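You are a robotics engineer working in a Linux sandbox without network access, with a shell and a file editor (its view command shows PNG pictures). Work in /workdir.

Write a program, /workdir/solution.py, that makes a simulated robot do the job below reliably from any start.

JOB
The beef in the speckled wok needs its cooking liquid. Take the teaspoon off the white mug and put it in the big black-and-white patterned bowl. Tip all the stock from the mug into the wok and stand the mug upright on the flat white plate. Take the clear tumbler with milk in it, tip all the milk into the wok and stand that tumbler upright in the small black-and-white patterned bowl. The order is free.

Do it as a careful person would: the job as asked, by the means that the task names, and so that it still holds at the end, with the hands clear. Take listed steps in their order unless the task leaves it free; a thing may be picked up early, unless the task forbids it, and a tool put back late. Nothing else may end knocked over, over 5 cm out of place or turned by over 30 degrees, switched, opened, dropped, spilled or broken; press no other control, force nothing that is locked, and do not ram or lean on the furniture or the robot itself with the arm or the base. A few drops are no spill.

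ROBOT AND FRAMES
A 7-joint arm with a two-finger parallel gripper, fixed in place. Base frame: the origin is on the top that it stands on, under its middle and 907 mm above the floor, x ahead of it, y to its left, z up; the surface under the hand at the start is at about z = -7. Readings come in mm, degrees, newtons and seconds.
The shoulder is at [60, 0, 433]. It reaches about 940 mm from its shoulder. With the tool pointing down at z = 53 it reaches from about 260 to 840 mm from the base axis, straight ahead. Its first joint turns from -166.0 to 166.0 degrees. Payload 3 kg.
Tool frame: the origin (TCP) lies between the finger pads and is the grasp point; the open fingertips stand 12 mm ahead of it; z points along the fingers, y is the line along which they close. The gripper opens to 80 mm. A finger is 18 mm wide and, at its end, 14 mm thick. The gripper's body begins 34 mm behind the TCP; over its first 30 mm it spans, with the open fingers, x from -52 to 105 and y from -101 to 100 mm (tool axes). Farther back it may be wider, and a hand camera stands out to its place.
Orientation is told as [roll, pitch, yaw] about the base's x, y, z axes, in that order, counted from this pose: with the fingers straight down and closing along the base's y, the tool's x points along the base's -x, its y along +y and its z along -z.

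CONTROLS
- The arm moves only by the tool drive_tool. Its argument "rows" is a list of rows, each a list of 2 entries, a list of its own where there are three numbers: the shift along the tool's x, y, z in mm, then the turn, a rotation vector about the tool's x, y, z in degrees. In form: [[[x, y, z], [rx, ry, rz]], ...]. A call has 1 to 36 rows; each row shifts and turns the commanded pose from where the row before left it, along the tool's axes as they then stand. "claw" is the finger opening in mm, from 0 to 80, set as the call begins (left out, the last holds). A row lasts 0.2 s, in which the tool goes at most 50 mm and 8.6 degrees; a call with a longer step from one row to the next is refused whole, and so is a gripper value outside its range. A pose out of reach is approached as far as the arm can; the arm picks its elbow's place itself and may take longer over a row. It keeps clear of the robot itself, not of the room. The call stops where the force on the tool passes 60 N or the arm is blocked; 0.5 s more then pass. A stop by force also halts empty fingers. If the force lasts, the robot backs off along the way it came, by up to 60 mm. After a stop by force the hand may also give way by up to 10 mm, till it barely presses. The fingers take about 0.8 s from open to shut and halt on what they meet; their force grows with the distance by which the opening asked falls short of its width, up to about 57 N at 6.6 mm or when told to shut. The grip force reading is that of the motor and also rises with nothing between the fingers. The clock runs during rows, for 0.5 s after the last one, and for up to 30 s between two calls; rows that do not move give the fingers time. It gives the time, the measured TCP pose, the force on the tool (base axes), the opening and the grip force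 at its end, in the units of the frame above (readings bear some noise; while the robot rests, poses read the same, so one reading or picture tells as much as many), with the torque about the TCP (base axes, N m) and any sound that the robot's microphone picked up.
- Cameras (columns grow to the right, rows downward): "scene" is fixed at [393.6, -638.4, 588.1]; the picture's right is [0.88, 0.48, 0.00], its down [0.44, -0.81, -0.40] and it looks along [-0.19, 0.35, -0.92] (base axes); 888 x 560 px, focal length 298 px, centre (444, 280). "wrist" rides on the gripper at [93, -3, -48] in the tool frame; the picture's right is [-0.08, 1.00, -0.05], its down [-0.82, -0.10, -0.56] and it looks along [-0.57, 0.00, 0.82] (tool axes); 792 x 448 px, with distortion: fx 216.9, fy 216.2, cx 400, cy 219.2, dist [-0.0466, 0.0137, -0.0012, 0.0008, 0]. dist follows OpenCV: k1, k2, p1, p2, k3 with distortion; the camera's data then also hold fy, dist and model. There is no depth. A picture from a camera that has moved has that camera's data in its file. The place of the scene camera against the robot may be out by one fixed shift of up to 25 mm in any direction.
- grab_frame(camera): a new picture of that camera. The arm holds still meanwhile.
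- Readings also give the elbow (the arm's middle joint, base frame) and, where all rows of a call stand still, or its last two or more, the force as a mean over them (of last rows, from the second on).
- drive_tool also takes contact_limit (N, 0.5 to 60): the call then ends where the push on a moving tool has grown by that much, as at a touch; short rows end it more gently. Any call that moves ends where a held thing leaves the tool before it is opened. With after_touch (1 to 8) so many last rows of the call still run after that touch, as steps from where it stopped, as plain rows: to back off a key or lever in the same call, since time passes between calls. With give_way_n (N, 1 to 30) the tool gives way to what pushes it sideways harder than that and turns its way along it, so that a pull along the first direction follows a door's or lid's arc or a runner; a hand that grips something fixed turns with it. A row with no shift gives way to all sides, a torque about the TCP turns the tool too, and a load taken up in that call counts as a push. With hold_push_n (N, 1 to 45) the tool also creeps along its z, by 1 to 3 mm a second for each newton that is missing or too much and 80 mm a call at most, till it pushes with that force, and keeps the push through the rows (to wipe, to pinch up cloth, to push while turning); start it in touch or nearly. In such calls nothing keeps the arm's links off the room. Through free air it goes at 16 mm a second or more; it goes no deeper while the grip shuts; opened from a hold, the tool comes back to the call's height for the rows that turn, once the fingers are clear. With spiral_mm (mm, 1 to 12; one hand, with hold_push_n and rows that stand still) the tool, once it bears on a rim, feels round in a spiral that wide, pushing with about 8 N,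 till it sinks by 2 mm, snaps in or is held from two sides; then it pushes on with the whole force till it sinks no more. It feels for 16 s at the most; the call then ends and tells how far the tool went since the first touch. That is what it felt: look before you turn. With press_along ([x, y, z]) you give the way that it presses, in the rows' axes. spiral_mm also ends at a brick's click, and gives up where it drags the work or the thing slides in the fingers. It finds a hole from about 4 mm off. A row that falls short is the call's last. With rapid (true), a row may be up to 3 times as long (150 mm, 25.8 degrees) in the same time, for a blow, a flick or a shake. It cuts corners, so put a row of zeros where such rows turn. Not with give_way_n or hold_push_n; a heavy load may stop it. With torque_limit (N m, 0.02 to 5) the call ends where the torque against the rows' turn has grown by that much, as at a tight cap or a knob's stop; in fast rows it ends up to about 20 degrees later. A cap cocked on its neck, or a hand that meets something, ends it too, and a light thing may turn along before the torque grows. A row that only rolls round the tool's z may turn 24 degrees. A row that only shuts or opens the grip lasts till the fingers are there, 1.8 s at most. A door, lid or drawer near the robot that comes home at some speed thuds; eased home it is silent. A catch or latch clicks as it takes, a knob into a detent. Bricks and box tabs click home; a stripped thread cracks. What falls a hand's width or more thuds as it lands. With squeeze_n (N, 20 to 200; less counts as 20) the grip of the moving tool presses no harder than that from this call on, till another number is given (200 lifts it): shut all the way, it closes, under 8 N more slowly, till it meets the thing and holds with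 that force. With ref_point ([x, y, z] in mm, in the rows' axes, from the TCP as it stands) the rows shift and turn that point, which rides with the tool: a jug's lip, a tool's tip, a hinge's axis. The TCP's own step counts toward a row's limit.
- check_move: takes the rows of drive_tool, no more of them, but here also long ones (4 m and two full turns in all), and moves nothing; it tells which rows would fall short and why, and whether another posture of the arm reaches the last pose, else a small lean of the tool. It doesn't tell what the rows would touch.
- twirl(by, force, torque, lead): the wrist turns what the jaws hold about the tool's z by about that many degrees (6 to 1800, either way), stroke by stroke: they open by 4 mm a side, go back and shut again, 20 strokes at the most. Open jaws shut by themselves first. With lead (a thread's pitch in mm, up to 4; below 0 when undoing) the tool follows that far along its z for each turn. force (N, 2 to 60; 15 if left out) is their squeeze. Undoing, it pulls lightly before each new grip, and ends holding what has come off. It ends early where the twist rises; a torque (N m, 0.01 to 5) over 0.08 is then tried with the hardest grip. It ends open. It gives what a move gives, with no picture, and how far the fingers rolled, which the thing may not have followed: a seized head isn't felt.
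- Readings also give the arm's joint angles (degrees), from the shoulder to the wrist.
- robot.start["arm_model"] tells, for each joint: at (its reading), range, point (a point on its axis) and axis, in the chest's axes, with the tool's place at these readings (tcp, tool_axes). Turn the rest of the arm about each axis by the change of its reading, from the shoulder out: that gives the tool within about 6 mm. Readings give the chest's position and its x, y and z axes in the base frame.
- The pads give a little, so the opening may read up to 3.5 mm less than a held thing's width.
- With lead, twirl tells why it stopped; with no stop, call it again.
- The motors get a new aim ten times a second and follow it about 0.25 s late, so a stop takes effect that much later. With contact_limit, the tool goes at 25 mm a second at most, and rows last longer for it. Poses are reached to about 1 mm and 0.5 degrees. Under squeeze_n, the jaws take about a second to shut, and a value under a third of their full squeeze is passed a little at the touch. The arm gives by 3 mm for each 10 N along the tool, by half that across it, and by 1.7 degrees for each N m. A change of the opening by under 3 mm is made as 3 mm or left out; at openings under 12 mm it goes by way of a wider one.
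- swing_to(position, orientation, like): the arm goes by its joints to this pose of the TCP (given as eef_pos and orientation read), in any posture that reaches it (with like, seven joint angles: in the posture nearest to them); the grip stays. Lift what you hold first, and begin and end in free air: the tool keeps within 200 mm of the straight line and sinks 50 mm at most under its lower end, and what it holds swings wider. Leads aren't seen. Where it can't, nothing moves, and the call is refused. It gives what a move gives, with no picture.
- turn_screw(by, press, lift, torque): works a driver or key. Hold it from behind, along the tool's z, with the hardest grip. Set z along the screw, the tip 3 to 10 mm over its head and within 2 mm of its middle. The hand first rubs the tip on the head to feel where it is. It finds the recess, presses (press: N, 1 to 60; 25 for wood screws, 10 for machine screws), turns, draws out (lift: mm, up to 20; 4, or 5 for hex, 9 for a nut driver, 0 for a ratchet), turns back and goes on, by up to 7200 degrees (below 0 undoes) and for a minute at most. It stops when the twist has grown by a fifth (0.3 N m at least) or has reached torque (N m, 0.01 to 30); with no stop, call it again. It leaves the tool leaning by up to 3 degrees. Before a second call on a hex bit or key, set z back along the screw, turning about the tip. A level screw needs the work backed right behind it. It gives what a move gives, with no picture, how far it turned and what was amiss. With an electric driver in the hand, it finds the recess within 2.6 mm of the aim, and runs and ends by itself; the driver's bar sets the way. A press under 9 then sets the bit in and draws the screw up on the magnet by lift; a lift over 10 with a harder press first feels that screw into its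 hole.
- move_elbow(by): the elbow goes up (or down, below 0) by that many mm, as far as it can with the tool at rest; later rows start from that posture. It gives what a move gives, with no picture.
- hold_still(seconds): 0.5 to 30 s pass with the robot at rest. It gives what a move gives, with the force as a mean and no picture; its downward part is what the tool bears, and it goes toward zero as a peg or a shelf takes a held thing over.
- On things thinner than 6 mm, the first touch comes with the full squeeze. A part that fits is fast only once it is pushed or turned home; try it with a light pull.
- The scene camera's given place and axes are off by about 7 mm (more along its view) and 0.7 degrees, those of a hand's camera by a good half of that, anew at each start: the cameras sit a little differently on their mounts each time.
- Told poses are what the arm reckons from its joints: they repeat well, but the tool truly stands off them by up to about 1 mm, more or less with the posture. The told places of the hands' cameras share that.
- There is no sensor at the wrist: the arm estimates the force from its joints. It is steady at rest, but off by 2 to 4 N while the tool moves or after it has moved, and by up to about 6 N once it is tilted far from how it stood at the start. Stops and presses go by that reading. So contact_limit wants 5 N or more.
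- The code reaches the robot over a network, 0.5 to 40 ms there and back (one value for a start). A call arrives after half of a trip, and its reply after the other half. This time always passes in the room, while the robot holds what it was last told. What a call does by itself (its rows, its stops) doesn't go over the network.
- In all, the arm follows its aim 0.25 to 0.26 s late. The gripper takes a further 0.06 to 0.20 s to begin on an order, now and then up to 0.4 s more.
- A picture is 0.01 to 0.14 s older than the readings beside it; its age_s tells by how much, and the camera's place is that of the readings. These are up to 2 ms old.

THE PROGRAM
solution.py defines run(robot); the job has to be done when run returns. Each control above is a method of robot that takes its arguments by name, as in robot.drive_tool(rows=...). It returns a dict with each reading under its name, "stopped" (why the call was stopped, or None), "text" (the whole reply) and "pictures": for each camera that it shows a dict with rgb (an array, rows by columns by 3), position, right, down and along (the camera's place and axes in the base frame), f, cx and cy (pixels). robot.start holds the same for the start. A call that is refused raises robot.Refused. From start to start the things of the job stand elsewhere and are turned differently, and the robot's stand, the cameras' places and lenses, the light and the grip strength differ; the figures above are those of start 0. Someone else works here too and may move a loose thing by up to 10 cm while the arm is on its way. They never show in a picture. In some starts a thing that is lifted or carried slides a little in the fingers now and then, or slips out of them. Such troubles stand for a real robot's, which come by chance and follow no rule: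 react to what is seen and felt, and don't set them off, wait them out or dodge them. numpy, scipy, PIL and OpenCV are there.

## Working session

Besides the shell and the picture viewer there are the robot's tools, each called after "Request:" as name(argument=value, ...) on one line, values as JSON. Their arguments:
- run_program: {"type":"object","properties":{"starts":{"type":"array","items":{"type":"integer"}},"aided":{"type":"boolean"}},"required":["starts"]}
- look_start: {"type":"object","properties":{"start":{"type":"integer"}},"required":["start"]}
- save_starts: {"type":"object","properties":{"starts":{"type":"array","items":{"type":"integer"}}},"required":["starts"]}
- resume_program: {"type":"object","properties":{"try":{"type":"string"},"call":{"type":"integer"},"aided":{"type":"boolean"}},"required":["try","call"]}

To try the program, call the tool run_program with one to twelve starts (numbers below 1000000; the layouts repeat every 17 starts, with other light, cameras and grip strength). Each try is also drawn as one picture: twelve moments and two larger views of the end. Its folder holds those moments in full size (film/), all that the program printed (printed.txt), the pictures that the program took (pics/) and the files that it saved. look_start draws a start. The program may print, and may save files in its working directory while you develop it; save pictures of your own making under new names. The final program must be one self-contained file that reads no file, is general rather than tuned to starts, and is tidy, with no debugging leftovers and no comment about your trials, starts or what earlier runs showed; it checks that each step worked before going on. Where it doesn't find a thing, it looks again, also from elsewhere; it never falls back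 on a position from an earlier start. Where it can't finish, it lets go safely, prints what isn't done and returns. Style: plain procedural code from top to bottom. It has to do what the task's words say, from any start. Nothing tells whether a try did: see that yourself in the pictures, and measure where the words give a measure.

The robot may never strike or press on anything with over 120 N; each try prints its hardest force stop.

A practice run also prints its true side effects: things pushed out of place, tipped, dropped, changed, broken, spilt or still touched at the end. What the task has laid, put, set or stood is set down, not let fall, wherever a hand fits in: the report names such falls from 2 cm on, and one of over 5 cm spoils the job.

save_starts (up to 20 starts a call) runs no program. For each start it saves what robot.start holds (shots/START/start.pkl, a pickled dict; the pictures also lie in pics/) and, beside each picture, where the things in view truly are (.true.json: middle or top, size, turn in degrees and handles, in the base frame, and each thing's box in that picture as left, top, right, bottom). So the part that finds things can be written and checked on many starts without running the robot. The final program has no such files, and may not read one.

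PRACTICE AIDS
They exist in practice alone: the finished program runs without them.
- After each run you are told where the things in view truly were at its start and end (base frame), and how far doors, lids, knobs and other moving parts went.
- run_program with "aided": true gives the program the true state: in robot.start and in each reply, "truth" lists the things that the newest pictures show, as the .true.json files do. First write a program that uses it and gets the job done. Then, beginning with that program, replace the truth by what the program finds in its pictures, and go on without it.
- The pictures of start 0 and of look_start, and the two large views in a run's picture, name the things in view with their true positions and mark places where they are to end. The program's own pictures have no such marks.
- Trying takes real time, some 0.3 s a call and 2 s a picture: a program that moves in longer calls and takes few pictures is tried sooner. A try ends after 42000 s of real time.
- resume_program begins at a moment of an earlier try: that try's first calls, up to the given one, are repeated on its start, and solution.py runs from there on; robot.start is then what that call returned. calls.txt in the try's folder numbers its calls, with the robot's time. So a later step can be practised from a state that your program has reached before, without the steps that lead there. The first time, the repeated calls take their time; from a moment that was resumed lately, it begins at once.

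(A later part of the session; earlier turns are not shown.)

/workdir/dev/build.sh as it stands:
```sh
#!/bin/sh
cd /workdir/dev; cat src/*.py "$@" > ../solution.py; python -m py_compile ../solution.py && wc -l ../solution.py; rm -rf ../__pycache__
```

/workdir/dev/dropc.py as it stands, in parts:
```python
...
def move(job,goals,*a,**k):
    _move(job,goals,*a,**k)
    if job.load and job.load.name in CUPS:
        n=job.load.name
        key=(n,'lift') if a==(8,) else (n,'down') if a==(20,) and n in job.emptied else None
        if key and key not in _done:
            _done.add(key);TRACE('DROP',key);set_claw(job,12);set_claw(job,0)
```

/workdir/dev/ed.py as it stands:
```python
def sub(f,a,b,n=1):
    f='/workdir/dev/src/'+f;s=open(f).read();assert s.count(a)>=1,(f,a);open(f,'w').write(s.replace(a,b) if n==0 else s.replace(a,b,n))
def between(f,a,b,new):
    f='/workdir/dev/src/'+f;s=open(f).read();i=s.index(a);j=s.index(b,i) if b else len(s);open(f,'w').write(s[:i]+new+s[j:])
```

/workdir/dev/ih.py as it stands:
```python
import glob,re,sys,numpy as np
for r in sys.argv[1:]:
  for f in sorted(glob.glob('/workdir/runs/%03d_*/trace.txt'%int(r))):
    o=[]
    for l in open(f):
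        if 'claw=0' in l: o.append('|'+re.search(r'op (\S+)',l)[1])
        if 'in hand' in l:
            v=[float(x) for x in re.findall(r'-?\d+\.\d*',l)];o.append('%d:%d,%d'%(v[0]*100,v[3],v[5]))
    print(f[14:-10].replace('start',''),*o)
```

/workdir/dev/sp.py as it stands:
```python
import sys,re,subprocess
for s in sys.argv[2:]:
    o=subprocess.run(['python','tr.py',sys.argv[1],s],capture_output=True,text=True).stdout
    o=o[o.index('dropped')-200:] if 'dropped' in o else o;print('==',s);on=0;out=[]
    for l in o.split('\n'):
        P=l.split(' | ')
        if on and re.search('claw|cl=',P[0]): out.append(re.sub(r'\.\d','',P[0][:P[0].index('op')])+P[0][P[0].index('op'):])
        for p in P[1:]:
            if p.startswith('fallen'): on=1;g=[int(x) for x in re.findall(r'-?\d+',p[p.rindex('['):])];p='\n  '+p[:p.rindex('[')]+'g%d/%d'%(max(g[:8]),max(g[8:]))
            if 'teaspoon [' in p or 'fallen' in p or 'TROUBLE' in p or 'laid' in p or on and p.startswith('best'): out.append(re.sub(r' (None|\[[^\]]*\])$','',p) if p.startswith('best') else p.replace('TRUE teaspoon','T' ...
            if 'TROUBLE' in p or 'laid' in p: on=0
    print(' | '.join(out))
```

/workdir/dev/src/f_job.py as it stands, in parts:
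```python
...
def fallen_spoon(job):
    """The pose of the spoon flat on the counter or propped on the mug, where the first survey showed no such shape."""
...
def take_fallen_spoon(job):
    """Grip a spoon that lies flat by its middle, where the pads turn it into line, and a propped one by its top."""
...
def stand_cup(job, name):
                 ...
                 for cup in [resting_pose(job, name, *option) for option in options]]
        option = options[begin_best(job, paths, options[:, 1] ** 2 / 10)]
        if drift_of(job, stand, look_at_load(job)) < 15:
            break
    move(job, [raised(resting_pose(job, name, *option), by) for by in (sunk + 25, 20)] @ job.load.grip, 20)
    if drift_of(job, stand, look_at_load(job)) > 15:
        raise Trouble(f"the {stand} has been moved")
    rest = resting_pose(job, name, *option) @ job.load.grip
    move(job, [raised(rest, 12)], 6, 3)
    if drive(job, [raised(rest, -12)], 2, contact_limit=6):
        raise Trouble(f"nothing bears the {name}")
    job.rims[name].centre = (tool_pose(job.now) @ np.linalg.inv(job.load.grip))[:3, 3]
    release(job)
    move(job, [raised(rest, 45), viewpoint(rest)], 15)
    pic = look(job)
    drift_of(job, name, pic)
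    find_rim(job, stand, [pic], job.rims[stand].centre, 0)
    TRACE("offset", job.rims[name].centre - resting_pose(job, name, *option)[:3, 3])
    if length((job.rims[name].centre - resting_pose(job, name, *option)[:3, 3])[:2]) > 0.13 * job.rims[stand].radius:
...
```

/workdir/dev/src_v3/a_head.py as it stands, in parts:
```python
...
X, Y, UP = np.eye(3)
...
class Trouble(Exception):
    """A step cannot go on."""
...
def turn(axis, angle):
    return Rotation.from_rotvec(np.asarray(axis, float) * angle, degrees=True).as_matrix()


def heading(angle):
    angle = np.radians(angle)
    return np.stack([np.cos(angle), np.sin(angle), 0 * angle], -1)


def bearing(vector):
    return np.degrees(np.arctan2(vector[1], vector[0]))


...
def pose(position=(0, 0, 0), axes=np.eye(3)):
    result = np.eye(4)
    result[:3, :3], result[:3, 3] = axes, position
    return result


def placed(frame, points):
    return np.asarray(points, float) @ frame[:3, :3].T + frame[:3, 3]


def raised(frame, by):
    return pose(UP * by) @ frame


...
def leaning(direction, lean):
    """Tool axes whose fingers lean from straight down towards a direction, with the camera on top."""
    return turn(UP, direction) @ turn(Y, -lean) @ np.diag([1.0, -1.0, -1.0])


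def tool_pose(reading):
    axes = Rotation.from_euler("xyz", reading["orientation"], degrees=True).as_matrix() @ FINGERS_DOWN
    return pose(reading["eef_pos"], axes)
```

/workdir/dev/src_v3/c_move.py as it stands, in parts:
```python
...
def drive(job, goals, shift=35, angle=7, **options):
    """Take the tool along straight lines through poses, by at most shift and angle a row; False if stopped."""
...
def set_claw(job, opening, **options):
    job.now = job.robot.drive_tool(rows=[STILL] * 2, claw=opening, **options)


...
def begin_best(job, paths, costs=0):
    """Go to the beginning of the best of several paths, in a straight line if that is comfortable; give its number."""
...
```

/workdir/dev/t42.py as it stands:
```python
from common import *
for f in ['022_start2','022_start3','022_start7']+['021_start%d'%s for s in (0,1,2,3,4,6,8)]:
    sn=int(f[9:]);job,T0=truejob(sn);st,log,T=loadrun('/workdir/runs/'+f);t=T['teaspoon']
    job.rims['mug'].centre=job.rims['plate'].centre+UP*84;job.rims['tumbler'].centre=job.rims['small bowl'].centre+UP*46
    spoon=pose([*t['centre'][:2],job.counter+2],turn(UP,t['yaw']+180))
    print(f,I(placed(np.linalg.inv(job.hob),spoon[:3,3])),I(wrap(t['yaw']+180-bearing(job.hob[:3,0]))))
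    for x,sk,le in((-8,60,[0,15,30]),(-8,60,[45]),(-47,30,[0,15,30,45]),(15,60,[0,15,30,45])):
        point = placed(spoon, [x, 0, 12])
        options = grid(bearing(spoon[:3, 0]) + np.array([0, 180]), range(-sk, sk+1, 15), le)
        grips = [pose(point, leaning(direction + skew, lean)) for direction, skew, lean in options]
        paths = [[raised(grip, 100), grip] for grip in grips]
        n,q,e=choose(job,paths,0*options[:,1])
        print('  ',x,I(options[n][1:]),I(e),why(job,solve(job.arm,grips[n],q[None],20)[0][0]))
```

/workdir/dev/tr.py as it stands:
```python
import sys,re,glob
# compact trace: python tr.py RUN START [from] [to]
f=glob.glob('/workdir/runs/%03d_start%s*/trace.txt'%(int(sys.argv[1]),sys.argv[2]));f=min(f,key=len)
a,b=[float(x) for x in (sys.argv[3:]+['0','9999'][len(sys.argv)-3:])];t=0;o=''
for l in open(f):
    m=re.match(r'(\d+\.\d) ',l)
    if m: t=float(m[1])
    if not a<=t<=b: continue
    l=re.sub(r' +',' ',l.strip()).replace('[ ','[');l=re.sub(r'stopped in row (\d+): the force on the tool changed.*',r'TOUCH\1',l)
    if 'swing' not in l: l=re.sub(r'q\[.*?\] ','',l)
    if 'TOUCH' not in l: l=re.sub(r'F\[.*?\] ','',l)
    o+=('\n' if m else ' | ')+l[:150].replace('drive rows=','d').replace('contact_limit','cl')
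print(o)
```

Request:
run_program(starts=[40,41,42,43], aided=true)

```text
start 40: the program ran to its end; ended at 193 s after 128 calls; force stops 0; side effects: none; picture: runs/024_start40/film.png
truly, at the start (base frame, mm): teaspoon middle [728.0, -385.0, 95.0], turned -174.0 degrees; serving bowl middle [832.0, -19.0, 37.0], turned -2.0 degrees; mug middle [710.0, -387.0, 42.0], turned -174.0 degrees; speckled wok middle [428.0, -392.0, 52.0], turned 118.0 degrees; side plate middle [886.0, -237.0, 4.0], turned 179.0 degrees; tumbler middle [683.0, -228.0, 40.0], turned 169.0 degrees; cereal bowl middle [540.0, 52.0, 23.0], turned -7.0 degrees; minus key middle [320.0, -276.0, -1.0], slid to -0.0 (shut 0.0, open 2.0); plus key middle [270.0, -276.0, -1.0], slid to -0.0 (shut 0.0, open 2.0); left zone key middle [415.0, -275.0, -1.0], slid to -0.0 (shut 0.0, open 2.0); beef chunk middle [405.0, -403.0, 21.0], turned 166.0 degrees; garlic slice middle [424.0, -408.0, 26.0], turned -132.0 degrees; right zone key middle [175.0, -276.0, -1.0], slid to -0.0 (shut 0.0, open 2.0); beef chunk middle [393.0, -421.0, 21.0], turned -159.0 degrees; beef chunk middle [451.0, -394.0, 18.0], turned 180.0 degrees; shallot slice middle [407.0, -434.0, 27.0], turned -134.0 degrees
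truly, at the end (base frame, mm): teaspoon middle [823.0, -34.0, 22.0], turned -120.0 degrees; serving bowl middle [832.0, -19.0, 37.0], turned -2.0 degrees; mug middle [862.0, -244.0, 48.0], turned -140.0 degrees; speckled wok middle [428.0, -392.0, 52.0], turned 118.0 degrees; side plate middle [886.0, -237.0, 4.0], turned 179.0 degrees; tumbler middle [532.0, 52.0, 53.0], turned 166.0 degrees; cereal bowl middle [532.0, 52.0, 23.0], turned -8.0 degrees; left zone key middle [415.0, -275.0, -1.0], slid to -0.0 (shut 0.0, open 2.0); top hob unit pan drawer middle [452.0, -134.0, -128.0], slid to 0.0 (shut 0.0, open 475.0); minus key middle [320.0, -276.0, -1.0], slid to -0.0 (shut 0.0, open 2.0)
truly, parts that move: minus key slides from 0 (shut) to 2 (open) mm: -0 at the start, -0 to -0 on the way, -0 at the end; plus key slides from 0 (shut) to 2 (open) mm: -0 at the start, -0 to -0 on the way, -0 at the end; left zone key slides from 0 (shut) to 2 (open) mm: -0 at the start, -0 to -0 on the way, -0 at the end; right zone key slides from 0 (shut) to 2 (open) mm: -0 at the start, -0 to -0 on the way, -0 at the end; top hob unit pan drawer slides from 0 (shut) to 475 (open) mm: 0 at the start, 0 to 0 on the way, 0 at the end; top left unit drawer slides from 0 (shut) to 475 (open) mm: 0 at the start, 0 to 0 on the way, 0 at the end
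Trouble with the tumbler: the tumbler has slid in the fingers.
Trouble with the mug: the mug has slid in the fingers.

start 41: the program ran to its end; ended at 203 s after 131 calls; force stops 0; side effects: none; picture: runs/024_start41/film.png
truly, at the start (base frame, mm): teaspoon middle [753.0, -411.0, 92.0], turned -174.0 degrees; serving bowl middle [946.0, -61.0, 34.0], turned -125.0 degrees; mug middle [735.0, -413.0, 39.0], turned -174.0 degrees; speckled wok middle [458.0, -419.0, 49.0], turned 131.0 degrees; side plate middle [864.0, -282.0, 1.0], turned 166.0 degrees; tumbler middle [694.0, -250.0, 37.0], turned 160.0 degrees; cereal bowl middle [697.0, -5.0, 20.0], turned 76.0 degrees; plus key middle [273.0, -273.0, -4.0], slid to -0.0 (shut 0.0, open 2.0); right zone key middle [178.0, -264.0, -4.0], slid to -0.0 (shut 0.0, open 2.0); minus key middle [322.0, -278.0, -4.0], slid to -0.0 (shut 0.0, open 2.0)
truly, at the end (base frame, mm): teaspoon middle [929.0, -53.0, 19.0], turned 155.0 degrees; serving bowl middle [946.0, -61.0, 34.0], turned -125.0 degrees; mug middle [847.0, -292.0, 45.0], turned -152.0 degrees; speckled wok middle [458.0, -419.0, 49.0], turned 131.0 degrees; side plate middle [864.0, -282.0, 1.0], turned 166.0 degrees; tumbler middle [688.0, 1.0, 50.0], turned 137.0 degrees; cereal bowl middle [688.0, 1.0, 20.0], turned 76.0 degrees; left zone key middle [417.0, -287.0, -4.0], slid to -0.0 (shut 0.0, open 2.0); top hob unit pan drawer middle [468.0, -150.0, -131.0], slid to 0.0 (shut 0.0, open 475.0); beef chunk middle [563.0, -423.0, 16.0], turned 175.0 degrees; minus key middle [322.0, -278.0, -4.0], slid to -0.0 (shut 0.0, open 2.0); beef chunk middle [482.0, -415.0, 15.0], turned -166.0 degrees; beef chunk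 middle [518.0, -426.0, 16.0], turned -127.0 degrees; beef chunk middle [498.0, -426.0, 16.0], turned -89.0 degrees
truly, parts that move: plus key slides from 0 (shut) to 2 (open) mm: -0 at the start, -0 to -0 on the way, -0 at the end; right zone key slides from 0 (shut) to 2 (open) mm: -0 at the start, -0 to -0 on the way, -0 at the end; minus key slides from 0 (shut) to 2 (open) mm: -0 at the start, -0 to -0 on the way, -0 at the end; hob power key slides from 0 (shut) to 2 (open) mm: -0 at the start, -0 to -0 on the way, -0 at the end; top hob unit pan drawer slides from 0 (shut) to 475 (open) mm: 0 at the start, 0 to 0 on the way, 0 at the end; left zone key slides from 0 (shut) to 2 (open) mm: -0 at the start, -0 to -0 on the way, -0 at the end; top left unit drawer slides from 0 (shut) to 475 (open) mm: 0 at the start, 0 to 0 on the way, 0 at the end
Trouble with the tumbler: the tumbler has slid in the fingers.
Trouble with the mug: the mug has slid in the fingers.

start 42: the program ran to its end; ended at 213 s after 145 calls; force stops 0; side effects: none; picture: runs/024_start42/film.png
truly, at the start (base frame, mm): teaspoon middle [732.0, -311.0, 93.0], turned -168.0 degrees; serving bowl middle [904.0, 43.0, 35.0], turned -82.0 degrees; mug middle [715.0, -315.0, 40.0], turned -168.0 degrees; speckled wok middle [415.0, -336.0, 50.0], turned 122.0 degrees; side plate middle [837.0, -177.0, 2.0], turned -163.0 degrees; tumbler middle [679.0, -162.0, 38.0], turned 173.0 degrees; cereal bowl middle [473.0, 34.0, 21.0], turned 171.0 degrees; left zone key middle [405.0, -219.0, -3.0], slid to -0.0 (shut 0.0, open 2.0); minus key middle [310.0, -217.0, -3.0], slid to -0.0 (shut 0.0, open 2.0); plus key middle [260.0, -217.0, -3.0], slid to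 -0.0 (shut 0.0, open 2.0); beef chunk middle [439.0, -336.0, 16.0], turned -176.0 degrees; beef chunk middle [466.0, -330.0, 16.0], turned -180.0 degrees; garlic slice middle [413.0, -352.0, 25.0], turned -127.0 degrees; beef chunk middle [393.0, -348.0, 19.0], turned 170.0 degrees; beef chunk middle [490.0, -335.0, 16.0], turned 173.0 degrees; beef chunk middle [453.0, -349.0, 17.0], turned -97.0 degrees
truly, at the end (base frame, mm): teaspoon middle [890.0, 31.0, 20.0], turned -141.0 degrees; serving bowl middle [904.0, 43.0, 35.0], turned -82.0 degrees; mug middle [821.0, -180.0, 46.0], turned -164.0 degrees; speckled wok middle [415.0, -336.0, 50.0], turned 122.0 degrees; side plate middle [837.0, -177.0, 2.0], turned -163.0 degrees; tumbler middle [479.0, 35.0, 51.0], turned 179.0 degrees; cereal bowl middle [480.0, 35.0, 21.0], turned 172.0 degrees; left zone key middle [405.0, -219.0, -3.0], slid to -0.0 (shut 0.0, open 2.0); top hob unit pan drawer middle [444.0, -78.0, -130.0], slid to 0.0 (shut 0.0, open 475.0); minus key middle [310.0, -217.0, -3.0], slid to -0.0 (shut 0.0, open 2.0)
truly, parts that move: left zone key slides from 0 (shut) to 2 (open) mm: -0 at the start, -0 to -0 on the way, -0 at the end; minus key slides from 0 (shut) to 2 (open) mm: -0 at the start, -0 to -0 on the way, -0 at the end; plus key slides from 0 (shut) to 2 (open) mm: -0 at the start, -0 to -0 on the way, -0 at the end; top hob unit pan drawer slides from 0 (shut) to 475 (open) mm: 0 at the start, 0 to 0 on the way, 0 at the end; top left unit drawer slides from 0 (shut) to 475 (open) mm: 0 at the start, 0 to 0 on the way, 0 at the end; second left unit drawer slides from 0 (shut) to 475 (open) mm: 0 at the start, 0 to 0 on the way, 0 at the end
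Trouble with the tumbler: the tumbler has slid in the fingers.
Trouble with the mug: the mug has slid in the fingers.
Trouble with the mug: the mug has slid in the fingers.

start 43: the program ran to its end; ended at 204 s after 150 calls; force stops 0; side effects: none; picture: runs/024_start43/film.png
truly, at the start (base frame, mm): teaspoon middle [303.0, -729.0, 95.0], turned 133.0 degrees; serving bowl middle [693.0, -615.0, 36.0], turned 141.0 degrees; mug middle [291.0, -715.0, 41.0], turned 133.0 degrees; speckled wok middle [87.0, -562.0, 52.0], turned 79.0 degrees; side plate middle [483.0, -748.0, 4.0], turned 148.0 degrees; tumbler middle [382.0, -617.0, 40.0], turned 135.0 degrees; cereal bowl middle [445.0, -407.0, 23.0], turned -125.0 degrees; left zone key middle [125.0, -448.0, -1.0], slid to -0.0 (shut 0.0, open 2.0); minus key middle [56.0, -383.0, -1.0], slid to -0.0 (shut 0.0, open 2.0); plus key middle [19.0, -349.0, -1.0], slid to -0.0 (shut 0.0, open 2.0); shallot slice middle [45.0, -548.0, 24.0], turned -178.0 degrees; beef chunk middle [63.0, -556.0, 20.0], turned 127.0 degrees; garlic slice middle [74.0, -573.0, 26.0], turned -170.0 degrees; beef chunk middle [105.0, -578.0, 17.0], turned 141.0 degrees; beef chunk middle [42.0, -563.0, 21.0], turned 162.0 degrees; shallot slice middle [45.0, -582.0, 27.0], turned -172.0 degrees
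truly, at the end (base frame, mm): teaspoon middle [675.0, -609.0, 21.0], turned 160.0 degrees; serving bowl middle [693.0, -615.0, 36.0], turned 141.0 degrees; mug middle [460.0, -736.0, 48.0], turned 171.0 degrees; speckled wok middle [87.0, -562.0, 52.0], turned 79.0 degrees; side plate middle [483.0, -748.0, 4.0], turned 148.0 degrees; tumbler middle [444.0, -407.0, 52.0], turned 100.0 degrees; cereal bowl middle [444.0, -407.0, 23.0], turned -124.0 degrees; sweet soy bottle middle [391.0, -879.0, 85.0], turned 117.0 degrees; measuring jug middle [634.0, -903.0, 66.0], turned -15.0 degrees; beef chunk middle [170.0, -669.0, 27.0], turned 55.0 degrees; beef chunk middle [143.0, -612.0, 18.0], turned 129.0 degrees; beef chunk middle [148.0, -647.0, 18.0], turned 123.0 degrees; sunflower oil bottle middle [243.0, -879.0, 130.0], turned 103.0 degrees; beef chunk middle [150.0, -705.0, 28.0], turned 36.0 degrees; shallot slice middle [132.0, -677.0, 27.0], turned 153.0 degrees; beef chunk middle [120.0, -614.0, 18.0], turned -177.0 degrees
truly, parts that move: left zone key slides from 0 (shut) to 2 (open) mm: -0 at the start, -0 to -0 on the way, -0 at the end; minus key slides from 0 (shut) to 2 (open) mm: -0 at the start, -0 to -0 on the way, -0 at the end; plus key slides from 0 (shut) to 2 (open) mm: -0 at the start, -0 to -0 on the way, -0 at the end; right zone key slides from 0 (shut) to 2 (open) mm: -0 at the start, -0 to -0 on the way, -0 at the end
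Trouble with the tumbler: the tumbler has slid in the fingers.
Trouble with the mug: the mug has slid in the fingers.
Trouble with the mug: the arm was stopped on its way.
```

```bash
cd /workdir/dev; python ih.py 24; python tr.py 24 43 | grep -B3 -A1 "TROUBLE the arm" | cut -c1-250; python tr.py 24 42 | grep -B1 "TROUBLE the mug" | cut -c1-250;  python tr.py 24 40 | grep -A6 "tumbler', 'down" | cut -c1-200
```

```text
024_40 |27.2/44.4 |4.8/45.2 |2.8/44.6 59:-21,0 |4.5/45.1 55:0,1 53:1,0 55:1,-1 49:0,1 60:0,-1 |5.0/44.6 61:-19,0 |6.0/44.9 |3.8/45.3 55:-25,0 |5.5/44.8 53:0,0 56:0,0 59:0,0 65:0,0 56:0,0 |4.5/45.1 56:-24,0
024_41 |27.5/24.5 |5.1/24.1 |4.3/24.0 59:-21,0 |5.1/24.0 55:0,2 54:0,-1 48:1,0 54:1,-3 59:-1,1 |4.9/24.5 61:-14,-1 |6.5/23.5 |5.4/24.3 52:-25,0 |6.5/24.0 54:0,0 50:0,0 56:0,0 62:0,0 54:0,0 |5.4/23.7 55:-20,0
024_42 |27.3/47.9 |4.3/47.9 |2.4/47.7 56:-25,0 |4.6/48.0 61:-2,2 64:-2,-3 56:1,-2 60:0,0 60:-1,-2 |3.4/48.2 62:-18,-1 |6.1/47.7 |4.0/48.5 53:-25,0 |5.7/48.4 53:-18,0 |6.0/48.1 52:0,0 52:0,0 60:0,0 63:0,0 49:0,0 |5.5/47.8 56:-21,0
024_43 |27.3/44.1 |5.1/44.4 |2.7/43.7 61:-23,1 |4.7/44.1 55:0,2 60:0,-1 57:-3,-6 59:0,-1 62:0,2 |4.3/43.5 63:-18,2 |5.9/44.0 |4.7/44.6 61:-25,0 |5.9/43.9 61:0,0 59:0,0 57:0,0 63:0,0 57:0,0 |5.1/44.4 60:-21,0 |5.5/43.6 60:-1,0 57:-4,-3 61:0,0
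168.3 d6 [509.3 -721.5 101.1] op 5.9/44.3 | TRUE mug [460 -735 70 165 0] | DROP ('mug', 'down')
169.4 d2 claw=12 [509.2 -721.2 100.7] op 11.7/0.0 | TRUE mug [461 -735 48 164 0]
170.5 d2 claw=0 [509.2 -721.1 100.3] op 5.1/44.4 | TRUE mug [460 -737 48 166 1] | pic 36 | in hand 0.60 [1.7 -0.9 -21.3] [-0.8 -0.1] | rim plate 0 [483.6 -748.9 13.2] 0.999 0.74
171.9 d3 [508.5 -719. 113.6] op 0.0/34.1 stopped in row 3: the held thing left the tool; the commanded pose is now the measured one stopped  | TRUE mug [461 -735 48 169 0] | TROUBLE the arm was stopped on its way
173.2 d2 claw=20.0 [508.7 -718.9 113.6] op 19.9/0.1
131.8 d2 claw=12 [759.7 -284.1 96.6] op 12.2/0.0 | TRUE mug [718 -320 40 -170 0]
133.0 d2 claw=0 [759.8 -284.2 96.6] op 4.0/48.5 | TRUE mug [718 -316 40 -174 0] | pic 25 | in hand 0.53 [4. -1. -25.5] [-0. -0.1] | TROUBLE the mug has slid in the fingers
--
151.2 d2 claw=0 [761.8 -288.3 71.8] op 5.7/48.4 | TRUE mug [719 -318 40 -171 0]
152.5 d4 [762.4 -287.4 94.6] op 5.2/48.0 | TRUE mug [721 -318 43 -172 2] | pic 31 | in hand 0.53 [3. -0.4 -18.8] [1.2 -0.9] | TROUBLE the mug has slid in the fingers
111.4 d7 [563.1 77.2 101.8] op 4.2/45.2 | TRUE tumbler [535 54 74 179 0] | DROP ('tumbler', 'down')
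112.5 d2 claw=12 [563.2 77.4 102. ] op 12.5/0.4 | TRUE tumbler [539 52 53 176 6] | TRUE cereal bowl [538 52 23 -7 0]
113.7 d2 claw=0 [563. 77.2 101.5] op 5.0/44.6 | TRUE tumbler [534 52 53 166 1] | TRUE cereal bowl [534 52 23 -8 0] | pic 21 | in hand 0.61 [0.9 -1.6 -19.9] [-0.7 -0.1] | rim small bowl 0 [534.5 52. 51
115.0 d3 [561.2 76.4 113.3] op 5.0/44.8 | TRUE tumbler [532 52 64 165 0]
117.2 d13 cl=6 [560.9 75.7 102.4] F[0.1 -0.1 -2.5] op 5.0/45.2 TOUCH8 | TRUE tumbler [532 52 53 166 0] | TRUE cereal bowl [532 52 23 -8 0]
118.5 d2 claw=25.0 [560.9 75.7 102.3] op 25.0/0.1
120.2 d6 [539.7 106.8 170.4] op 25.0/0.1 | pic 22 | rim tumbler 0 [532.6 52.9 101.8] 0.982 0.71 | rim small bowl 0 [530.5 53.2 51.6] 0.988 0.70 | offset [2. -0.3 5.8] | best 2 of 12 ease 10 cost 0 Non
```

```bash
cd /workdir/dev; python - <<'E'
from ed import *
sub('f_job.py','''    move(job, [raised(rest, 12)], 6, 3)
    if drive(job, [raised(rest, -12)], 2, contact_limit=6):
''','''    if tool_pose(job.now)[2, 3] > rest[2, 3] + 9:
        move(job, [raised(rest, 12)], 6, 3)
    if drive(job, [raised(tool_pose(job.now), -24)], 2, contact_limit=6):
''')
E
sed -i "s/for s in (0,1,2,3,4,6,8)/for s in (1,2,6,8)/; s/for x,sk,le in(.*/for x,sk,le in((12,60,[0,15,30]),(30,60,[0,15,30]),(50,60,[0,15,30])):/" t42.py; python t42.py
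```

```text
022_start2 [385, -20, 2] 24
   12 [-30, 15] -9 clear -8 H[100, 0, -60] at hob [477, -24, 98]; j2 end 8
   30 [-30, 30] -9 clear -8 H[0, 0, -130] at hob [348, -1, 127]; j7 end 7
   50 [-45, 30] -5 clear -4 H[100, 0, -60] at hob [484, -20, 116]; j2 end 8
022_start3 [329, -82, 2] 161
   12 [60, 0] -46 clear -45 H[-12, -94, -43] at hob [247, -15, 57]; j2 end 16
   30 [-15, 0] -35 clear -35 H[-12, 63, -43] at hob [256, -117, 57]; j2 end 21
   50 [15, 15] -41 clear -40 H[0, 20, 0] at hob [283, -46, 14]; j4 end 15
022_start7 [445, -8, 2] -5
   12 [-30, 30] -258 clear -20 H[100, 0, -60] at hob [486, -35, 111]; j2 end 0
   30 [-30, 30] -727 clear -16 H[100, 0, -60] at hob [487, -31, 103]; j2 end 0/workdir/dev/common.py:6: RuntimeWarning: invalid value encountered in cast
  def I(x): return np.round(x).astype(int).tolist()
Traceback (most recent call last):
  File "/workdir/dev/t42.py", line 13, in <module>
    print('  ',x,I(options[n][1:]),I(e),why(job,solve(job.arm,grips[n],q[None],20)[0][0]))
                                                                       ~^^^^^^
TypeError: 'NoneType' object is not subscriptable
```

```bash
cd /workdir/dev; python - <<'E'
from ed import *
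between('f_job.py','def take_fallen_spoon','def laying_path','''def take_fallen_spoon(job):
    """Grip a propped spoon by its top, and a flat one wherever there is room; the pads turn its stem into line."""
    spoon = fallen_spoon(job)
    flat = spoon[2, 0] < 0.5
    job.mug_is_free, job.worked_on = flat, set()
    points = [[along, 0, 12] for along in (-47, -8, 15, 45)] if flat else [[60, 0, 0]]
    away = pose(heading(bearing(spoon[:3, 3] - job.rims["wok"].centre)) * 30 * flat)
    paths, skews, costs = [], [], []
    for point, way, skew, lean in product(points, (0, 180), range(-60, 61, 20), (0, 14, 28, 42)):
        if point[0] > -20 or abs(skew) <= 20:
            grip = pose(placed(spoon, point), leaning(bearing(spoon[:3, 0]) + way + skew, lean))
            paths.append([raised(grip, 100), grip, raised(away @ grip, 50), raised(away @ grip, 125)])
            skews.append(skew)
            costs.append((abs(skew) + abs(point[0])) / 5)
    number = begin_best(job, paths, costs)
    (_, grip, *lift), skew = paths[number], skews[number]
    drive(job, [raised(grip, -8 * flat)], 4, claw=50 + abs(skew) / 2, contact_limit=6)
    tool = raised(tool_pose(job.now), 1)
    if tool[2, 3] > grip[2, 3] + 15:
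        raise Trouble("the hand does not get down to the teaspoon")
    move(job, [tool])
    spoon = pose(grip[:3, 3], turn(UP, skew * flat)) @ pose(-grip[:3, 3]) @ spoon
    job.mug_is_free = True
    pick_up(job, "teaspoon", spoon, np.linalg.inv(spoon) @ tool)
    move(job, lift, 15)


''')
E
cat > drop.py <<'E'


_pick_up=pick_up;_n=[0]
def pick_up(job,name,place,grip):
    if name!='teaspoon' or abs(place[2,3]-job.rims['mug'].centre[2])>5 or _n[0]>3: return _pick_up(job,name,place,grip)
    _n[0]+=1;set_claw(job,0);job.load = SimpleNamespace(name=name, origin=place, grip=grip, first_grip=grip)
    move(job,[raised(place@grip,25)],8)
    set_claw(job,job.now['opening']+3.2);raise Trouble('dropped')
_move_spoon=move_spoon
class Enough(Exception): pass
def move_spoon(job):
    _move_spoon(job);raise Enough()
__run=_run
def _run(r):
    with suppress(Enough): __run(r)
E
./build.sh wrap.py drop.py
```

```text
1189 ../solution.py
```

Request:
run_program(starts=[44,45,46,47,48,49,50,51], aided=true)

```text
start 44: the program ran to its end; ended at 269 s after 136 calls; force stops 0; side effects: none; picture: runs/025_start44/film.png
truly, at the start (base frame, mm): teaspoon middle [767.0, 213.0, 94.0], turned -148.0 degrees; serving bowl middle [676.0, 638.0, 35.0], turned -149.0 degrees; mug middle [752.0, 203.0, 40.0], turned -148.0 degrees; speckled wok middle [590.0, 5.0, 51.0], turned 176.0 degrees; side plate middle [764.0, 428.0, 3.0], turned -135.0 degrees; tumbler middle [633.0, 308.0, 39.0], turned -148.0 degrees; cereal bowl middle [510.0, 525.0, 22.0], turned -72.0 degrees; minus key middle [395.0, 26.0, -2.0], slid to -0.0 (shut 0.0, open 2.0); plus key middle [358.0, -6.0, -2.0], slid to -0.0 (shut 0.0, open 2.0); beef chunk middle [587.0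, -20.0, 19.0], turned -136.0 degrees; garlic slice middle [602.0, -7.0, 25.0], turned -73.0 degrees; left zone key middle [467.0, 89.0, -2.0], slid to -0.0 (shut 0.0, open 2.0); beef chunk middle [596.0, -39.0, 20.0], turned -101.0 degrees; shallot slice middle [615.0, -34.0, 25.0], turned -75.0 degrees; right zone key middle [286.0, -69.0, -2.0], slid to -0.0 (shut 0.0, open 2.0); beef chunk middle [603.0, 24.0, 16.0], turned -122.0 degrees
truly, at the end (base frame, mm): teaspoon middle [690.0, 650.0, 21.0], turned -126.0 degrees; serving bowl middle [676.0, 638.0, 35.0], turned -149.0 degrees; mug middle [750.0, 414.0, 46.0], turned -132.0 degrees; speckled wok middle [590.0, 5.0, 51.0], turned 176.0 degrees; side plate middle [764.0, 428.0, 3.0], turned -135.0 degrees; tumbler middle [509.0, 526.0, 51.0], turned -161.0 degrees; cereal bowl middle [509.0, 526.0, 22.0], turned -71.0 degrees; measuring jug middle [931.0, 559.0, 65.0], turned 121.0 degrees; dip dish middle [1015.0, 698.0, 8.0], turned -87.0 degrees; lid middle [900.0, 279.0, 171.0], turned -165.0 degrees; sweet soy bottle middle [900.0, 279.0, 84.0], turned -165.0 degrees
truly, parts that move: minus key slides from 0 (shut) to 2 (open) mm: -0 at the start, -0 to -0 on the way, -0 at the end; plus key slides from 0 (shut) to 2 (open) mm: -0 at the start, -0 to -0 on the way, -0 at the end; left zone key slides from 0 (shut) to 2 (open) mm: -0 at the start, -0 to -0 on the way, -0 at the end; right zone key slides from 0 (shut) to 2 (open) mm: -0 at the start, -0 to -0 on the way, -0 at the end; top hob unit pan drawer slides from 0 (shut) to 475 (open) mm: 0 at the start, 0 to 0 on the way, 0 at the end
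Trouble with the teaspoon: dropped.
Trouble with the teaspoon: the hand does not get down to the teaspoon.
Trouble with the teaspoon: the arm has no room for a move.

start 45: the program ran to its end; ended at 93 s after 44 calls; force stops 0; side effects: none; picture: runs/025_start45/film.png
truly, at the start (base frame, mm): teaspoon middle [349.0, -725.0, 92.0], turned 137.0 degrees; serving bowl middle [727.0, -528.0, 33.0], turned -135.0 degrees; mug middle [336.0, -712.0, 38.0], turned 137.0 degrees; speckled wok middle [82.0, -552.0, 49.0], turned 83.0 degrees; side plate middle [549.0, -704.0, 1.0], turned 143.0 degrees; tumbler middle [417.0, -591.0, 37.0], turned 154.0 degrees; cereal bowl middle [499.0, -384.0, 20.0], turned 50.0 degrees
truly, at the end (base frame, mm): teaspoon middle [709.0, -529.0, 18.0], turned -174.0 degrees; serving bowl middle [727.0, -528.0, 33.0], turned -135.0 degrees; mug middle [336.0, -712.0, 38.0], turned 137.0 degrees; speckled wok middle [82.0, -552.0, 49.0], turned 83.0 degrees; side plate middle [549.0, -704.0, 1.0], turned 143.0 degrees; tumbler middle [430.0, -580.0, 37.0], turned 154.0 degrees; cereal bowl middle [499.0, -384.0, 20.0], turned 50.0 degrees; measuring jug middle [723.0, -830.0, 63.0], turned 16.0 degrees; top left unit drawer middle [815.0, -807.0, -130.0], slid to 0.0 (shut 0.0, open 475.0); dip dish middle [784.0, -937.0, 6.0], turned -173.0 degrees; lid middle [403.0, -877.0, 169.0], turned -179.0 degrees
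truly, parts that move: top hob unit pan drawer slides from 0 (shut) to 475 (open) mm: 0 at the start, 0 to 0 on the way, 0 at the end; left zone key slides from 0 (shut) to 2 (open) mm: -0 at the start, -0 to -0 on the way, -0 at the end; minus key slides from 0 (shut) to 2 (open) mm: -0 at the start, -0 to -0 on the way, -0 at the end; top left unit drawer slides from 0 (shut) to 475 (open) mm: 0 at the start, 0 to 0 on the way, 0 at the end
Trouble with the teaspoon: dropped.

start 46: the program ran to its end; ended at 238 s after 121 calls; force stops 0; side effects: beef was pushed out of place; beef was pushed out of place; teaspoon was let fall 5 cm into its place; picture: runs/025_start46/film.png
truly, at the start (base frame, mm): teaspoon middle [688.0, -446.0, 94.0], turned 157.0 degrees; serving bowl middle [928.0, -83.0, 35.0], turned 68.0 degrees; mug middle [671.0, -439.0, 40.0], turned 157.0 degrees; speckled wok middle [386.0, -458.0, 51.0], turned 143.0 degrees; side plate middle [832.0, -328.0, 3.0], turned -170.0 degrees; tumbler middle [642.0, -274.0, 39.0], turned 168.0 degrees; cereal bowl middle [715.0, -101.0, 22.0], turned 64.0 degrees; left zone key middle [376.0, -305.0, -2.0], slid to -0.0 (shut 0.0, open 2.0); beef chunk middle [456.0, -431.0, 17.0], turned -166.0 degrees; minus key middle [282.0, -295.0, -2.0], slid to -0.0 (shut 0.0, open 2.0); beef chunk middle [431.0, -435.0, 16.0], turned -159.0 degrees; beef chunk middle [519.0, -430.0, 26.0], turned 123.0 degrees; beef chunk middle [408.0, -450.0, 16.0], turned -155.0 degrees; beef chunk middle [489.0, -441.0, 17.0], turned -171.0 degrees; garlic slice middle [390.0, -475.0, 25.0], turned -107.0 degrees; shallot slice middle [498.0, -458.0, 25.0], turned -107.0 degrees
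truly, at the end (base frame, mm): teaspoon middle [581.0, -438.0, 3.0], turned 163.0 degrees; serving bowl middle [928.0, -83.0, 35.0], turned 68.0 degrees; mug middle [814.0, -333.0, 46.0], turned -168.0 degrees; speckled wok middle [385.0, -460.0, 51.0], turned 141.0 degrees; side plate middle [832.0, -328.0, 3.0], turned -170.0 degrees; tumbler middle [715.0, -101.0, 51.0], turned -147.0 degrees; cereal bowl middle [715.0, -100.0, 22.0], turned 64.0 degrees; left zone key middle [376.0, -305.0, -2.0], slid to -0.0 (shut 0.0, open 2.0); top hob unit pan drawer middle [427.0, -168.0, -129.0], slid to 0.0 (shut 0.0, open 475.0); minus key middle [282.0, -295.0, -2.0], slid to -0.0 (shut 0.0, open 2.0)
truly, parts that move: left zone key slides from 0 (shut) to 2 (open) mm: -0 at the start, -0 to -0 on the way, -0 at the end; minus key slides from 0 (shut) to 2 (open) mm: -0 at the start, -0 to -0 on the way, -0 at the end; plus key slides from 0 (shut) to 2 (open) mm: -0 at the start, -0 to -0 on the way, -0 at the end; right zone key slides from 0 (shut) to 2 (open) mm: -0 at the start, -0 to -0 on the way, -0 at the end; top hob unit pan drawer slides from 0 (shut) to 475 (open) mm: 0 at the start, 0 to 0 on the way, 0 at the end; top left unit drawer slides from 0 (shut) to 475 (open) mm: 0 at the start, 0 to 0 on the way, 0 at the end
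Trouble with the teaspoon: dropped.
Trouble with the teaspoon: the hand does not get down to the teaspoon.
Trouble with the teaspoon: the teaspoon is not in the fingers.
Trouble with the teaspoon: the teaspoon is not in the fingers.
Not done: the teaspoon is not set down at the big bowl.

start 47: the program ran to its end; ended at 80 s after 42 calls; force stops 0; side effects: none; picture: runs/025_start47/film.png
truly, at the start (base frame, mm): teaspoon middle [262.0, -794.0, 101.0], turned 153.0 degrees; serving bowl middle [686.0, -640.0, 42.0], turned 133.0 degrees; mug middle [246.0, -785.0, 47.0], turned 153.0 degrees; speckled wok middle [33.0, -575.0, 58.0], turned 78.0 degrees; side plate middle [448.0, -758.0, 10.0], turned 140.0 degrees; tumbler middle [345.0, -631.0, 46.0], turned 144.0 degrees; cereal bowl middle [458.0, -434.0, 29.0], turned 119.0 degrees; garlic slice middle [19.0, -585.0, 32.0], turned -172.0 degrees; shallot slice middle [-10.0, -560.0, 30.0], turned -180.0 degrees; beef chunk middle [8.0, -568.0, 26.0], turned 126.0 degrees; left zone key middle [108.0, -470.0, 5.0], slid to -0.0 (shut 0.0, open 2.0); minus key middle [41.0, -403.0, 5.0], slid to -0.0 (shut 0.0, open 2.0); shallot slice middle [-10.0, -594.0, 32.0], turned -173.0 degrees; beef chunk middle [50.0, -591.0, 23.0], turned 140.0 degrees; beef chunk middle [-12.0, -574.0, 26.0], turned 161.0 degrees; beef chunk middle [-33.0, -572.0, 27.0], turned 62.0 degrees
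truly, at the end (base frame, mm): teaspoon middle [676.0, -623.0, 25.0], turned -68.0 degrees; serving bowl middle [686.0, -640.0, 42.0], turned 133.0 degrees; mug middle [246.0, -785.0, 47.0], turned 153.0 degrees; speckled wok middle [33.0, -575.0, 58.0], turned 78.0 degrees; side plate middle [448.0, -758.0, 10.0], turned 140.0 degrees; tumbler middle [345.0, -631.0, 46.0], turned 144.0 degrees; cereal bowl middle [458.0, -434.0, 29.0], turned 119.0 degrees; measuring jug middle [594.0, -901.0, 72.0], turned 23.0 degrees; dip dish middle [742.0, -1005.0, 15.0], turned 179.0 degrees
truly, parts that move: left zone key slides from 0 (shut) to 2 (open) mm: -0 at the start, -0 to -0 on the way, -0 at the end; minus key slides from 0 (shut) to 2 (open) mm: -0 at the start, -0 to -0 on the way, -0 at the end; plus key slides from 0 (shut) to 2 (open) mm: -0 at the start, -0 to -0 on the way, -0 at the end; right zone key slides from 0 (shut) to 2 (open) mm: -0 at the start, -0 to -0 on the way, -0 at the end
Trouble with the teaspoon: dropped.

start 48: the program ran to its end; ended at 206 s after 119 calls; force stops 0; side effects: teaspoon was dropped, not set down; teaspoon was let fall 8 cm into its place; picture: runs/025_start48/film.png
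truly, at the start (base frame, mm): teaspoon middle [646.0, -455.0, 94.0], turned -168.0 degrees; serving bowl middle [944.0, -101.0, 36.0], turned 155.0 degrees; mug middle [628.0, -459.0, 41.0], turned -168.0 degrees; speckled wok middle [366.0, -447.0, 51.0], turned 122.0 degrees; side plate middle [815.0, -318.0, 3.0], turned 166.0 degrees; tumbler middle [615.0, -310.0, 39.0], turned 179.0 degrees; cereal bowl middle [550.0, -50.0, 22.0], turned -82.0 degrees; plus key middle [203.0, -286.0, -2.0], slid to -0.0 (shut 0.0, open 2.0); right zone key middle [109.0, -275.0, -2.0], slid to -0.0 (shut 0.0, open 2.0); minus key middle [253.0, -292.0, -2.0], slid to -0.0 (shut 0.0, open 2.0); hob power key middle [15.0, -264.0, -2.0], slid to -0.0 (shut 0.0, open 2.0); left zone key middle [347.0, -303.0, -2.0], slid to -0.0 (shut 0.0, open 2.0); garlic slice middle [364.0, -463.0, 25.0], turned -127.0 degrees; shallot slice middle [349.0, -490.0, 26.0], turned -129.0 degrees
truly, at the end (base frame, mm): teaspoon middle [567.0, -387.0, 6.0], turned -147.0 degrees; serving bowl middle [944.0, -101.0, 36.0], turned 155.0 degrees; mug middle [800.0, -328.0, 47.0], turned -146.0 degrees; speckled wok middle [366.0, -447.0, 51.0], turned 122.0 degrees; side plate middle [815.0, -318.0, 3.0], turned 166.0 degrees; tumbler middle [547.0, -46.0, 52.0], turned 154.0 degrees; cereal bowl middle [546.0, -46.0, 22.0], turned -82.0 degrees; left zone key middle [347.0, -303.0, -2.0], slid to -0.0 (shut 0.0, open 2.0); top hob unit pan drawer middle [401.0, -167.0, -129.0], slid to 0.0 (shut 0.0, open 475.0); minus key middle [253.0, -292.0, -2.0], slid to -0.0 (shut 0.0, open 2.0)
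truly, parts that move: plus key slides from 0 (shut) to 2 (open) mm: -0 at the start, -0 to -0 on the way, -0 at the end; right zone key slides from 0 (shut) to 2 (open) mm: -0 at the start, -0 to -0 on the way, -0 at the end; minus key slides from 0 (shut) to 2 (open) mm: -0 at the start, -0 to -0 on the way, -0 at the end; hob power key slides from 0 (shut) to 2 (open) mm: -0 at the start, -0 to -0 on the way, -0 at the end; left zone key slides from 0 (shut) to 2 (open) mm: -0 at the start, -0 to -0 on the way, -0 at the end; dial turns from 0 (shut) to 355 (open) degrees: 0 at the start, 0 to 0 on the way, 0 at the end; top hob unit pan drawer slides from 0 (shut) to 475 (open) mm: 0 at the start, 0 to 0 on the way, 0 at the end; top left unit drawer slides from 0 (shut) to 475 (open) mm: 0 at the start, 0 to 0 on the way, 0 at the end
Trouble with the teaspoon: dropped.
Trouble with the teaspoon: dropped.
Trouble with the teaspoon: the teaspoon is not to be seen.
Trouble with the teaspoon: the arm has no room for a move.
Not done: the teaspoon is not set down at the big bowl.

start 49: the program ran to its end; ended at 228 s after 124 calls; force stops 0; side effects: none; picture: runs/025_start49/film.png
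truly, at the start (base frame, mm): teaspoon middle [686.0, -423.0, 98.0], turned 174.0 degrees; serving bowl middle [913.0, -70.0, 40.0], turned 156.0 degrees; mug middle [667.0, -421.0, 45.0], turned 174.0 degrees; speckled wok middle [409.0, -403.0, 55.0], turned 118.0 degrees; side plate middle [841.0, -301.0, 7.0], turned 179.0 degrees; tumbler middle [644.0, -265.0, 43.0], turned 160.0 degrees; cereal bowl middle [673.0, 2.0, 26.0], turned -139.0 degrees
truly, at the end (base frame, mm): teaspoon middle [900.0, -57.0, 26.0], turned -44.0 degrees; serving bowl middle [913.0, -70.0, 40.0], turned 156.0 degrees; mug middle [823.0, -306.0, 51.0], turned -169.0 degrees; speckled wok middle [409.0, -403.0, 55.0], turned 118.0 degrees; side plate middle [841.0, -301.0, 7.0], turned 179.0 degrees; tumbler middle [673.0, 2.0, 56.0], turned 136.0 degrees; cereal bowl middle [673.0, 2.0, 26.0], turned -139.0 degrees; measuring jug middle [1058.0, -305.0, 70.0], turned 44.0 degrees; top left unit drawer middle [1130.0, -210.0, -124.0], slid to 0.0 (shut 0.0, open 475.0); lid middle [812.0, -468.0, 176.0], turned -119.0 degrees; salt jar middle [968.0, -446.0, 26.0], turned 151.0 degrees; sweet soy bottle middle [812.0, -468.0, 89.0], turned -119.0 degrees
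truly, parts that move: top hob unit pan drawer slides from 0 (shut) to 475 (open) mm: 0 at the start, 0 to 0 on the way, 0 at the end; left zone key slides from 0 (shut) to 2 (open) mm: -0 at the start, -0 to -0 on the way, -0 at the end; minus key slides from 0 (shut) to 2 (open) mm: -0 at the start, -0 to -0 on the way, -0 at the end; top left unit drawer slides from 0 (shut) to 475 (open) mm: 0 at the start, 0 to 0 on the way, 0 at the end
Trouble with the teaspoon: dropped.
Trouble with the teaspoon: the teaspoon is not to be seen.
Trouble with the teaspoon: the arm has no room for a move.

start 50: the program ran to its end; ended at 241 s after 135 calls; force stops 0; side effects: teaspoon was let fall 3 cm into its place; picture: runs/025_start50/film.png
truly, at the start (base frame, mm): teaspoon middle [312.0, -777.0, 98.0], turned 133.0 degrees; serving bowl middle [713.0, -593.0, 40.0], turned 136.0 degrees; mug middle [300.0, -763.0, 45.0], turned 133.0 degrees; speckled wok middle [72.0, -573.0, 55.0], turned 74.0 degrees; side plate middle [502.0, -722.0, 7.0], turned 156.0 degrees; tumbler middle [401.0, -600.0, 43.0], turned 144.0 degrees; cereal bowl middle [448.0, -348.0, 26.0], turned -34.0 degrees
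truly, at the end (base frame, mm): teaspoon middle [725.0, -606.0, 26.0], turned 137.0 degrees; serving bowl middle [713.0, -593.0, 40.0], turned 136.0 degrees; mug middle [484.0, -716.0, 51.0], turned 162.0 degrees; speckled wok middle [72.0, -573.0, 55.0], turned 74.0 degrees; side plate middle [502.0, -722.0, 7.0], turned 156.0 degrees; tumbler middle [448.0, -348.0, 56.0], turned 175.0 degrees; cereal bowl middle [448.0, -348.0, 26.0], turned -34.0 degrees; measuring jug middle [625.0, -881.0, 70.0], turned -17.0 degrees; top left unit drawer middle [791.0, -837.0, -124.0], slid to 0.0 (shut 0.0, open 475.0); dip dish middle [841.0, -932.0, 12.0], turned 140.0 degrees; lid middle [408.0, -906.0, 176.0], turned 113.0 degrees; sweet soy bottle middle [408.0, -906.0, 89.0], turned 113.0 degrees
truly, parts that move: minus key slides from 0 (shut) to 2 (open) mm: -0 at the start, -0 to -0 on the way, -0 at the end; left zone key slides from 0 (shut) to 2 (open) mm: -0 at the start, -0 to -0 on the way, -0 at the end; top hob unit pan drawer slides from 0 (shut) to 475 (open) mm: 0 at the start, 0 to 0 on the way, 0 at the end; top left unit drawer slides from 0 (shut) to 475 (open) mm: 0 at the start, 0 to 0 on the way, 0 at the end; second left unit drawer slides from 0 (shut) to 475 (open) mm: 0 at the start, 0 to 0 on the way, 0 at the end
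Trouble with the teaspoon: dropped.
Trouble with the teaspoon: the arm was stopped on its way.
Trouble with the mug: the mug has slid in the fingers.

start 51: the program ran to its end; ended at 260 s after 151 calls; force stops 0; side effects: none; picture: runs/025_start51/film.png
truly, at the start (base frame, mm): teaspoon middle [276.0, -766.0, 94.0], turned 115.0 degrees; serving bowl middle [655.0, -615.0, 35.0], turned 143.0 degrees; mug middle [268.0, -750.0, 40.0], turned 115.0 degrees; speckled wok middle [33.0, -566.0, 51.0], turned 72.0 degrees; side plate middle [460.0, -744.0, 3.0], turned 126.0 degrees; tumbler middle [344.0, -621.0, 39.0], turned 131.0 degrees; cereal bowl middle [388.0, -398.0, 22.0], turned 136.0 degrees; minus key middle [36.0, -396.0, -2.0], slid to -0.0 (shut 0.0, open 2.0); plus key middle [1.0, -360.0, -2.0], slid to -0.0 (shut 0.0, open 2.0); shallot slice middle [-8.0, -547.0, 23.0], turned 174.0 degrees; beef chunk middle [9.0, -558.0, 19.0], turned 120.0 degrees; beef chunk middle [-32.0, -557.0, 20.0], turned 56.0 degrees; garlic slice middle [18.0, -575.0, 25.0], turned -178.0 degrees; beef chunk middle [-12.0, -561.0, 20.0], turned 155.0 degrees; left zone key middle [103.0, -463.0, -2.0], slid to -0.0 (shut 0.0, open 2.0); shallot slice middle [-12.0, -581.0, 25.0], turned -180.0 degrees
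truly, at the end (base frame, mm): teaspoon middle [205.0, -685.0, 3.0], turned 123.0 degrees; serving bowl middle [655.0, -615.0, 35.0], turned 143.0 degrees; mug middle [446.0, -737.0, 46.0], turned 157.0 degrees; speckled wok middle [33.0, -566.0, 51.0], turned 72.0 degrees; side plate middle [460.0, -744.0, 3.0], turned 126.0 degrees; tumbler middle [388.0, -401.0, 51.0], turned 98.0 degrees; cereal bowl middle [388.0, -401.0, 22.0], turned 135.0 degrees; lid middle [308.0, -887.0, 171.0], turned 137.0 degrees; sweet soy bottle middle [308.0, -887.0, 84.0], turned 137.0 degrees; measuring jug middle [629.0, -904.0, 65.0], turned -9.0 degrees; beef chunk middle [101.0, -684.0, 25.0], turned 47.0 degrees; lid middle [392.0, -999.0, 47.0], turned 76.0 degrees
truly, parts that move: minus key slides from 0 (shut) to 2 (open) mm: -0 at the start, -0 to -0 on the way, -0 at the end; plus key slides from 0 (shut) to 2 (open) mm: -0 at the start, -0 to -0 on the way, -0 at the end; left zone key slides from 0 (shut) to 2 (open) mm: -0 at the start, -0 to -0 on the way, -0 at the end; right zone key slides from 0 (shut) to 2 (open) mm: -0 at the start, -0 to -0 on the way, -0 at the end
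Trouble with the teaspoon: dropped.
Trouble with the teaspoon: dropped.
Trouble with the mug: the mug has slid in the fingers.
Trouble with the teaspoon: the arm has no room for a move.
Trouble with the teaspoon: the arm was stopped on its way.
Not done: the teaspoon is not set down at the big bowl.
```

```bash
cd /workdir/dev; python sp.py 25 44 45 46 47 48 49 50 51 | sed 's/TROUBLE the /!/g; s/ of [0-9]* ease/ e/g; s/ cost / c/g; s/claw=//g; s/ | /|/g'; python ih.py 25 | grep -E "_5[01]"
```

```text
== 44
025_50 |27.1/59.1 |27.1/59.1 |5.3/58.9 59:2,2 61:0,0 57:0,0 53:0,-1 66:-3,0 64:0,0 |6.3/59.1 56:-8,-1 |6.3/58.6 59:0,0 63:0,0 57:0,0 64:0,0 56:0,0 57:0,0 |3.6/59.0
025_51 |27.6/24.7 |26.8/24.7 |5.2/25.1 57:1,2 59:0,0 56:0,0 56:1,0 59:-3,-2 64:-1,0 |6.2/24.7 25:-33,3 |6.5/25.2 55:0,0 54:0,0 57:0,0 60:0,0 56:0,0 56:0,0 |8.1/25.0 |8.3/25.2Traceback (most recent call last):
  File "/workdir/dev/sp.py", line 9, in <module>
    if p.startswith('fallen'): on=1;g=[int(x) for x in re.findall(r'-?\d+',p[p.rindex('['):])];p='\n  '+p[:p.rindex('[')]+'g%d/%d'%(max(g[:8]),max(g[8:]))
                                                                                                                                               ~~~^^^^^^^
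ValueError: max() iterable argument is empty
```

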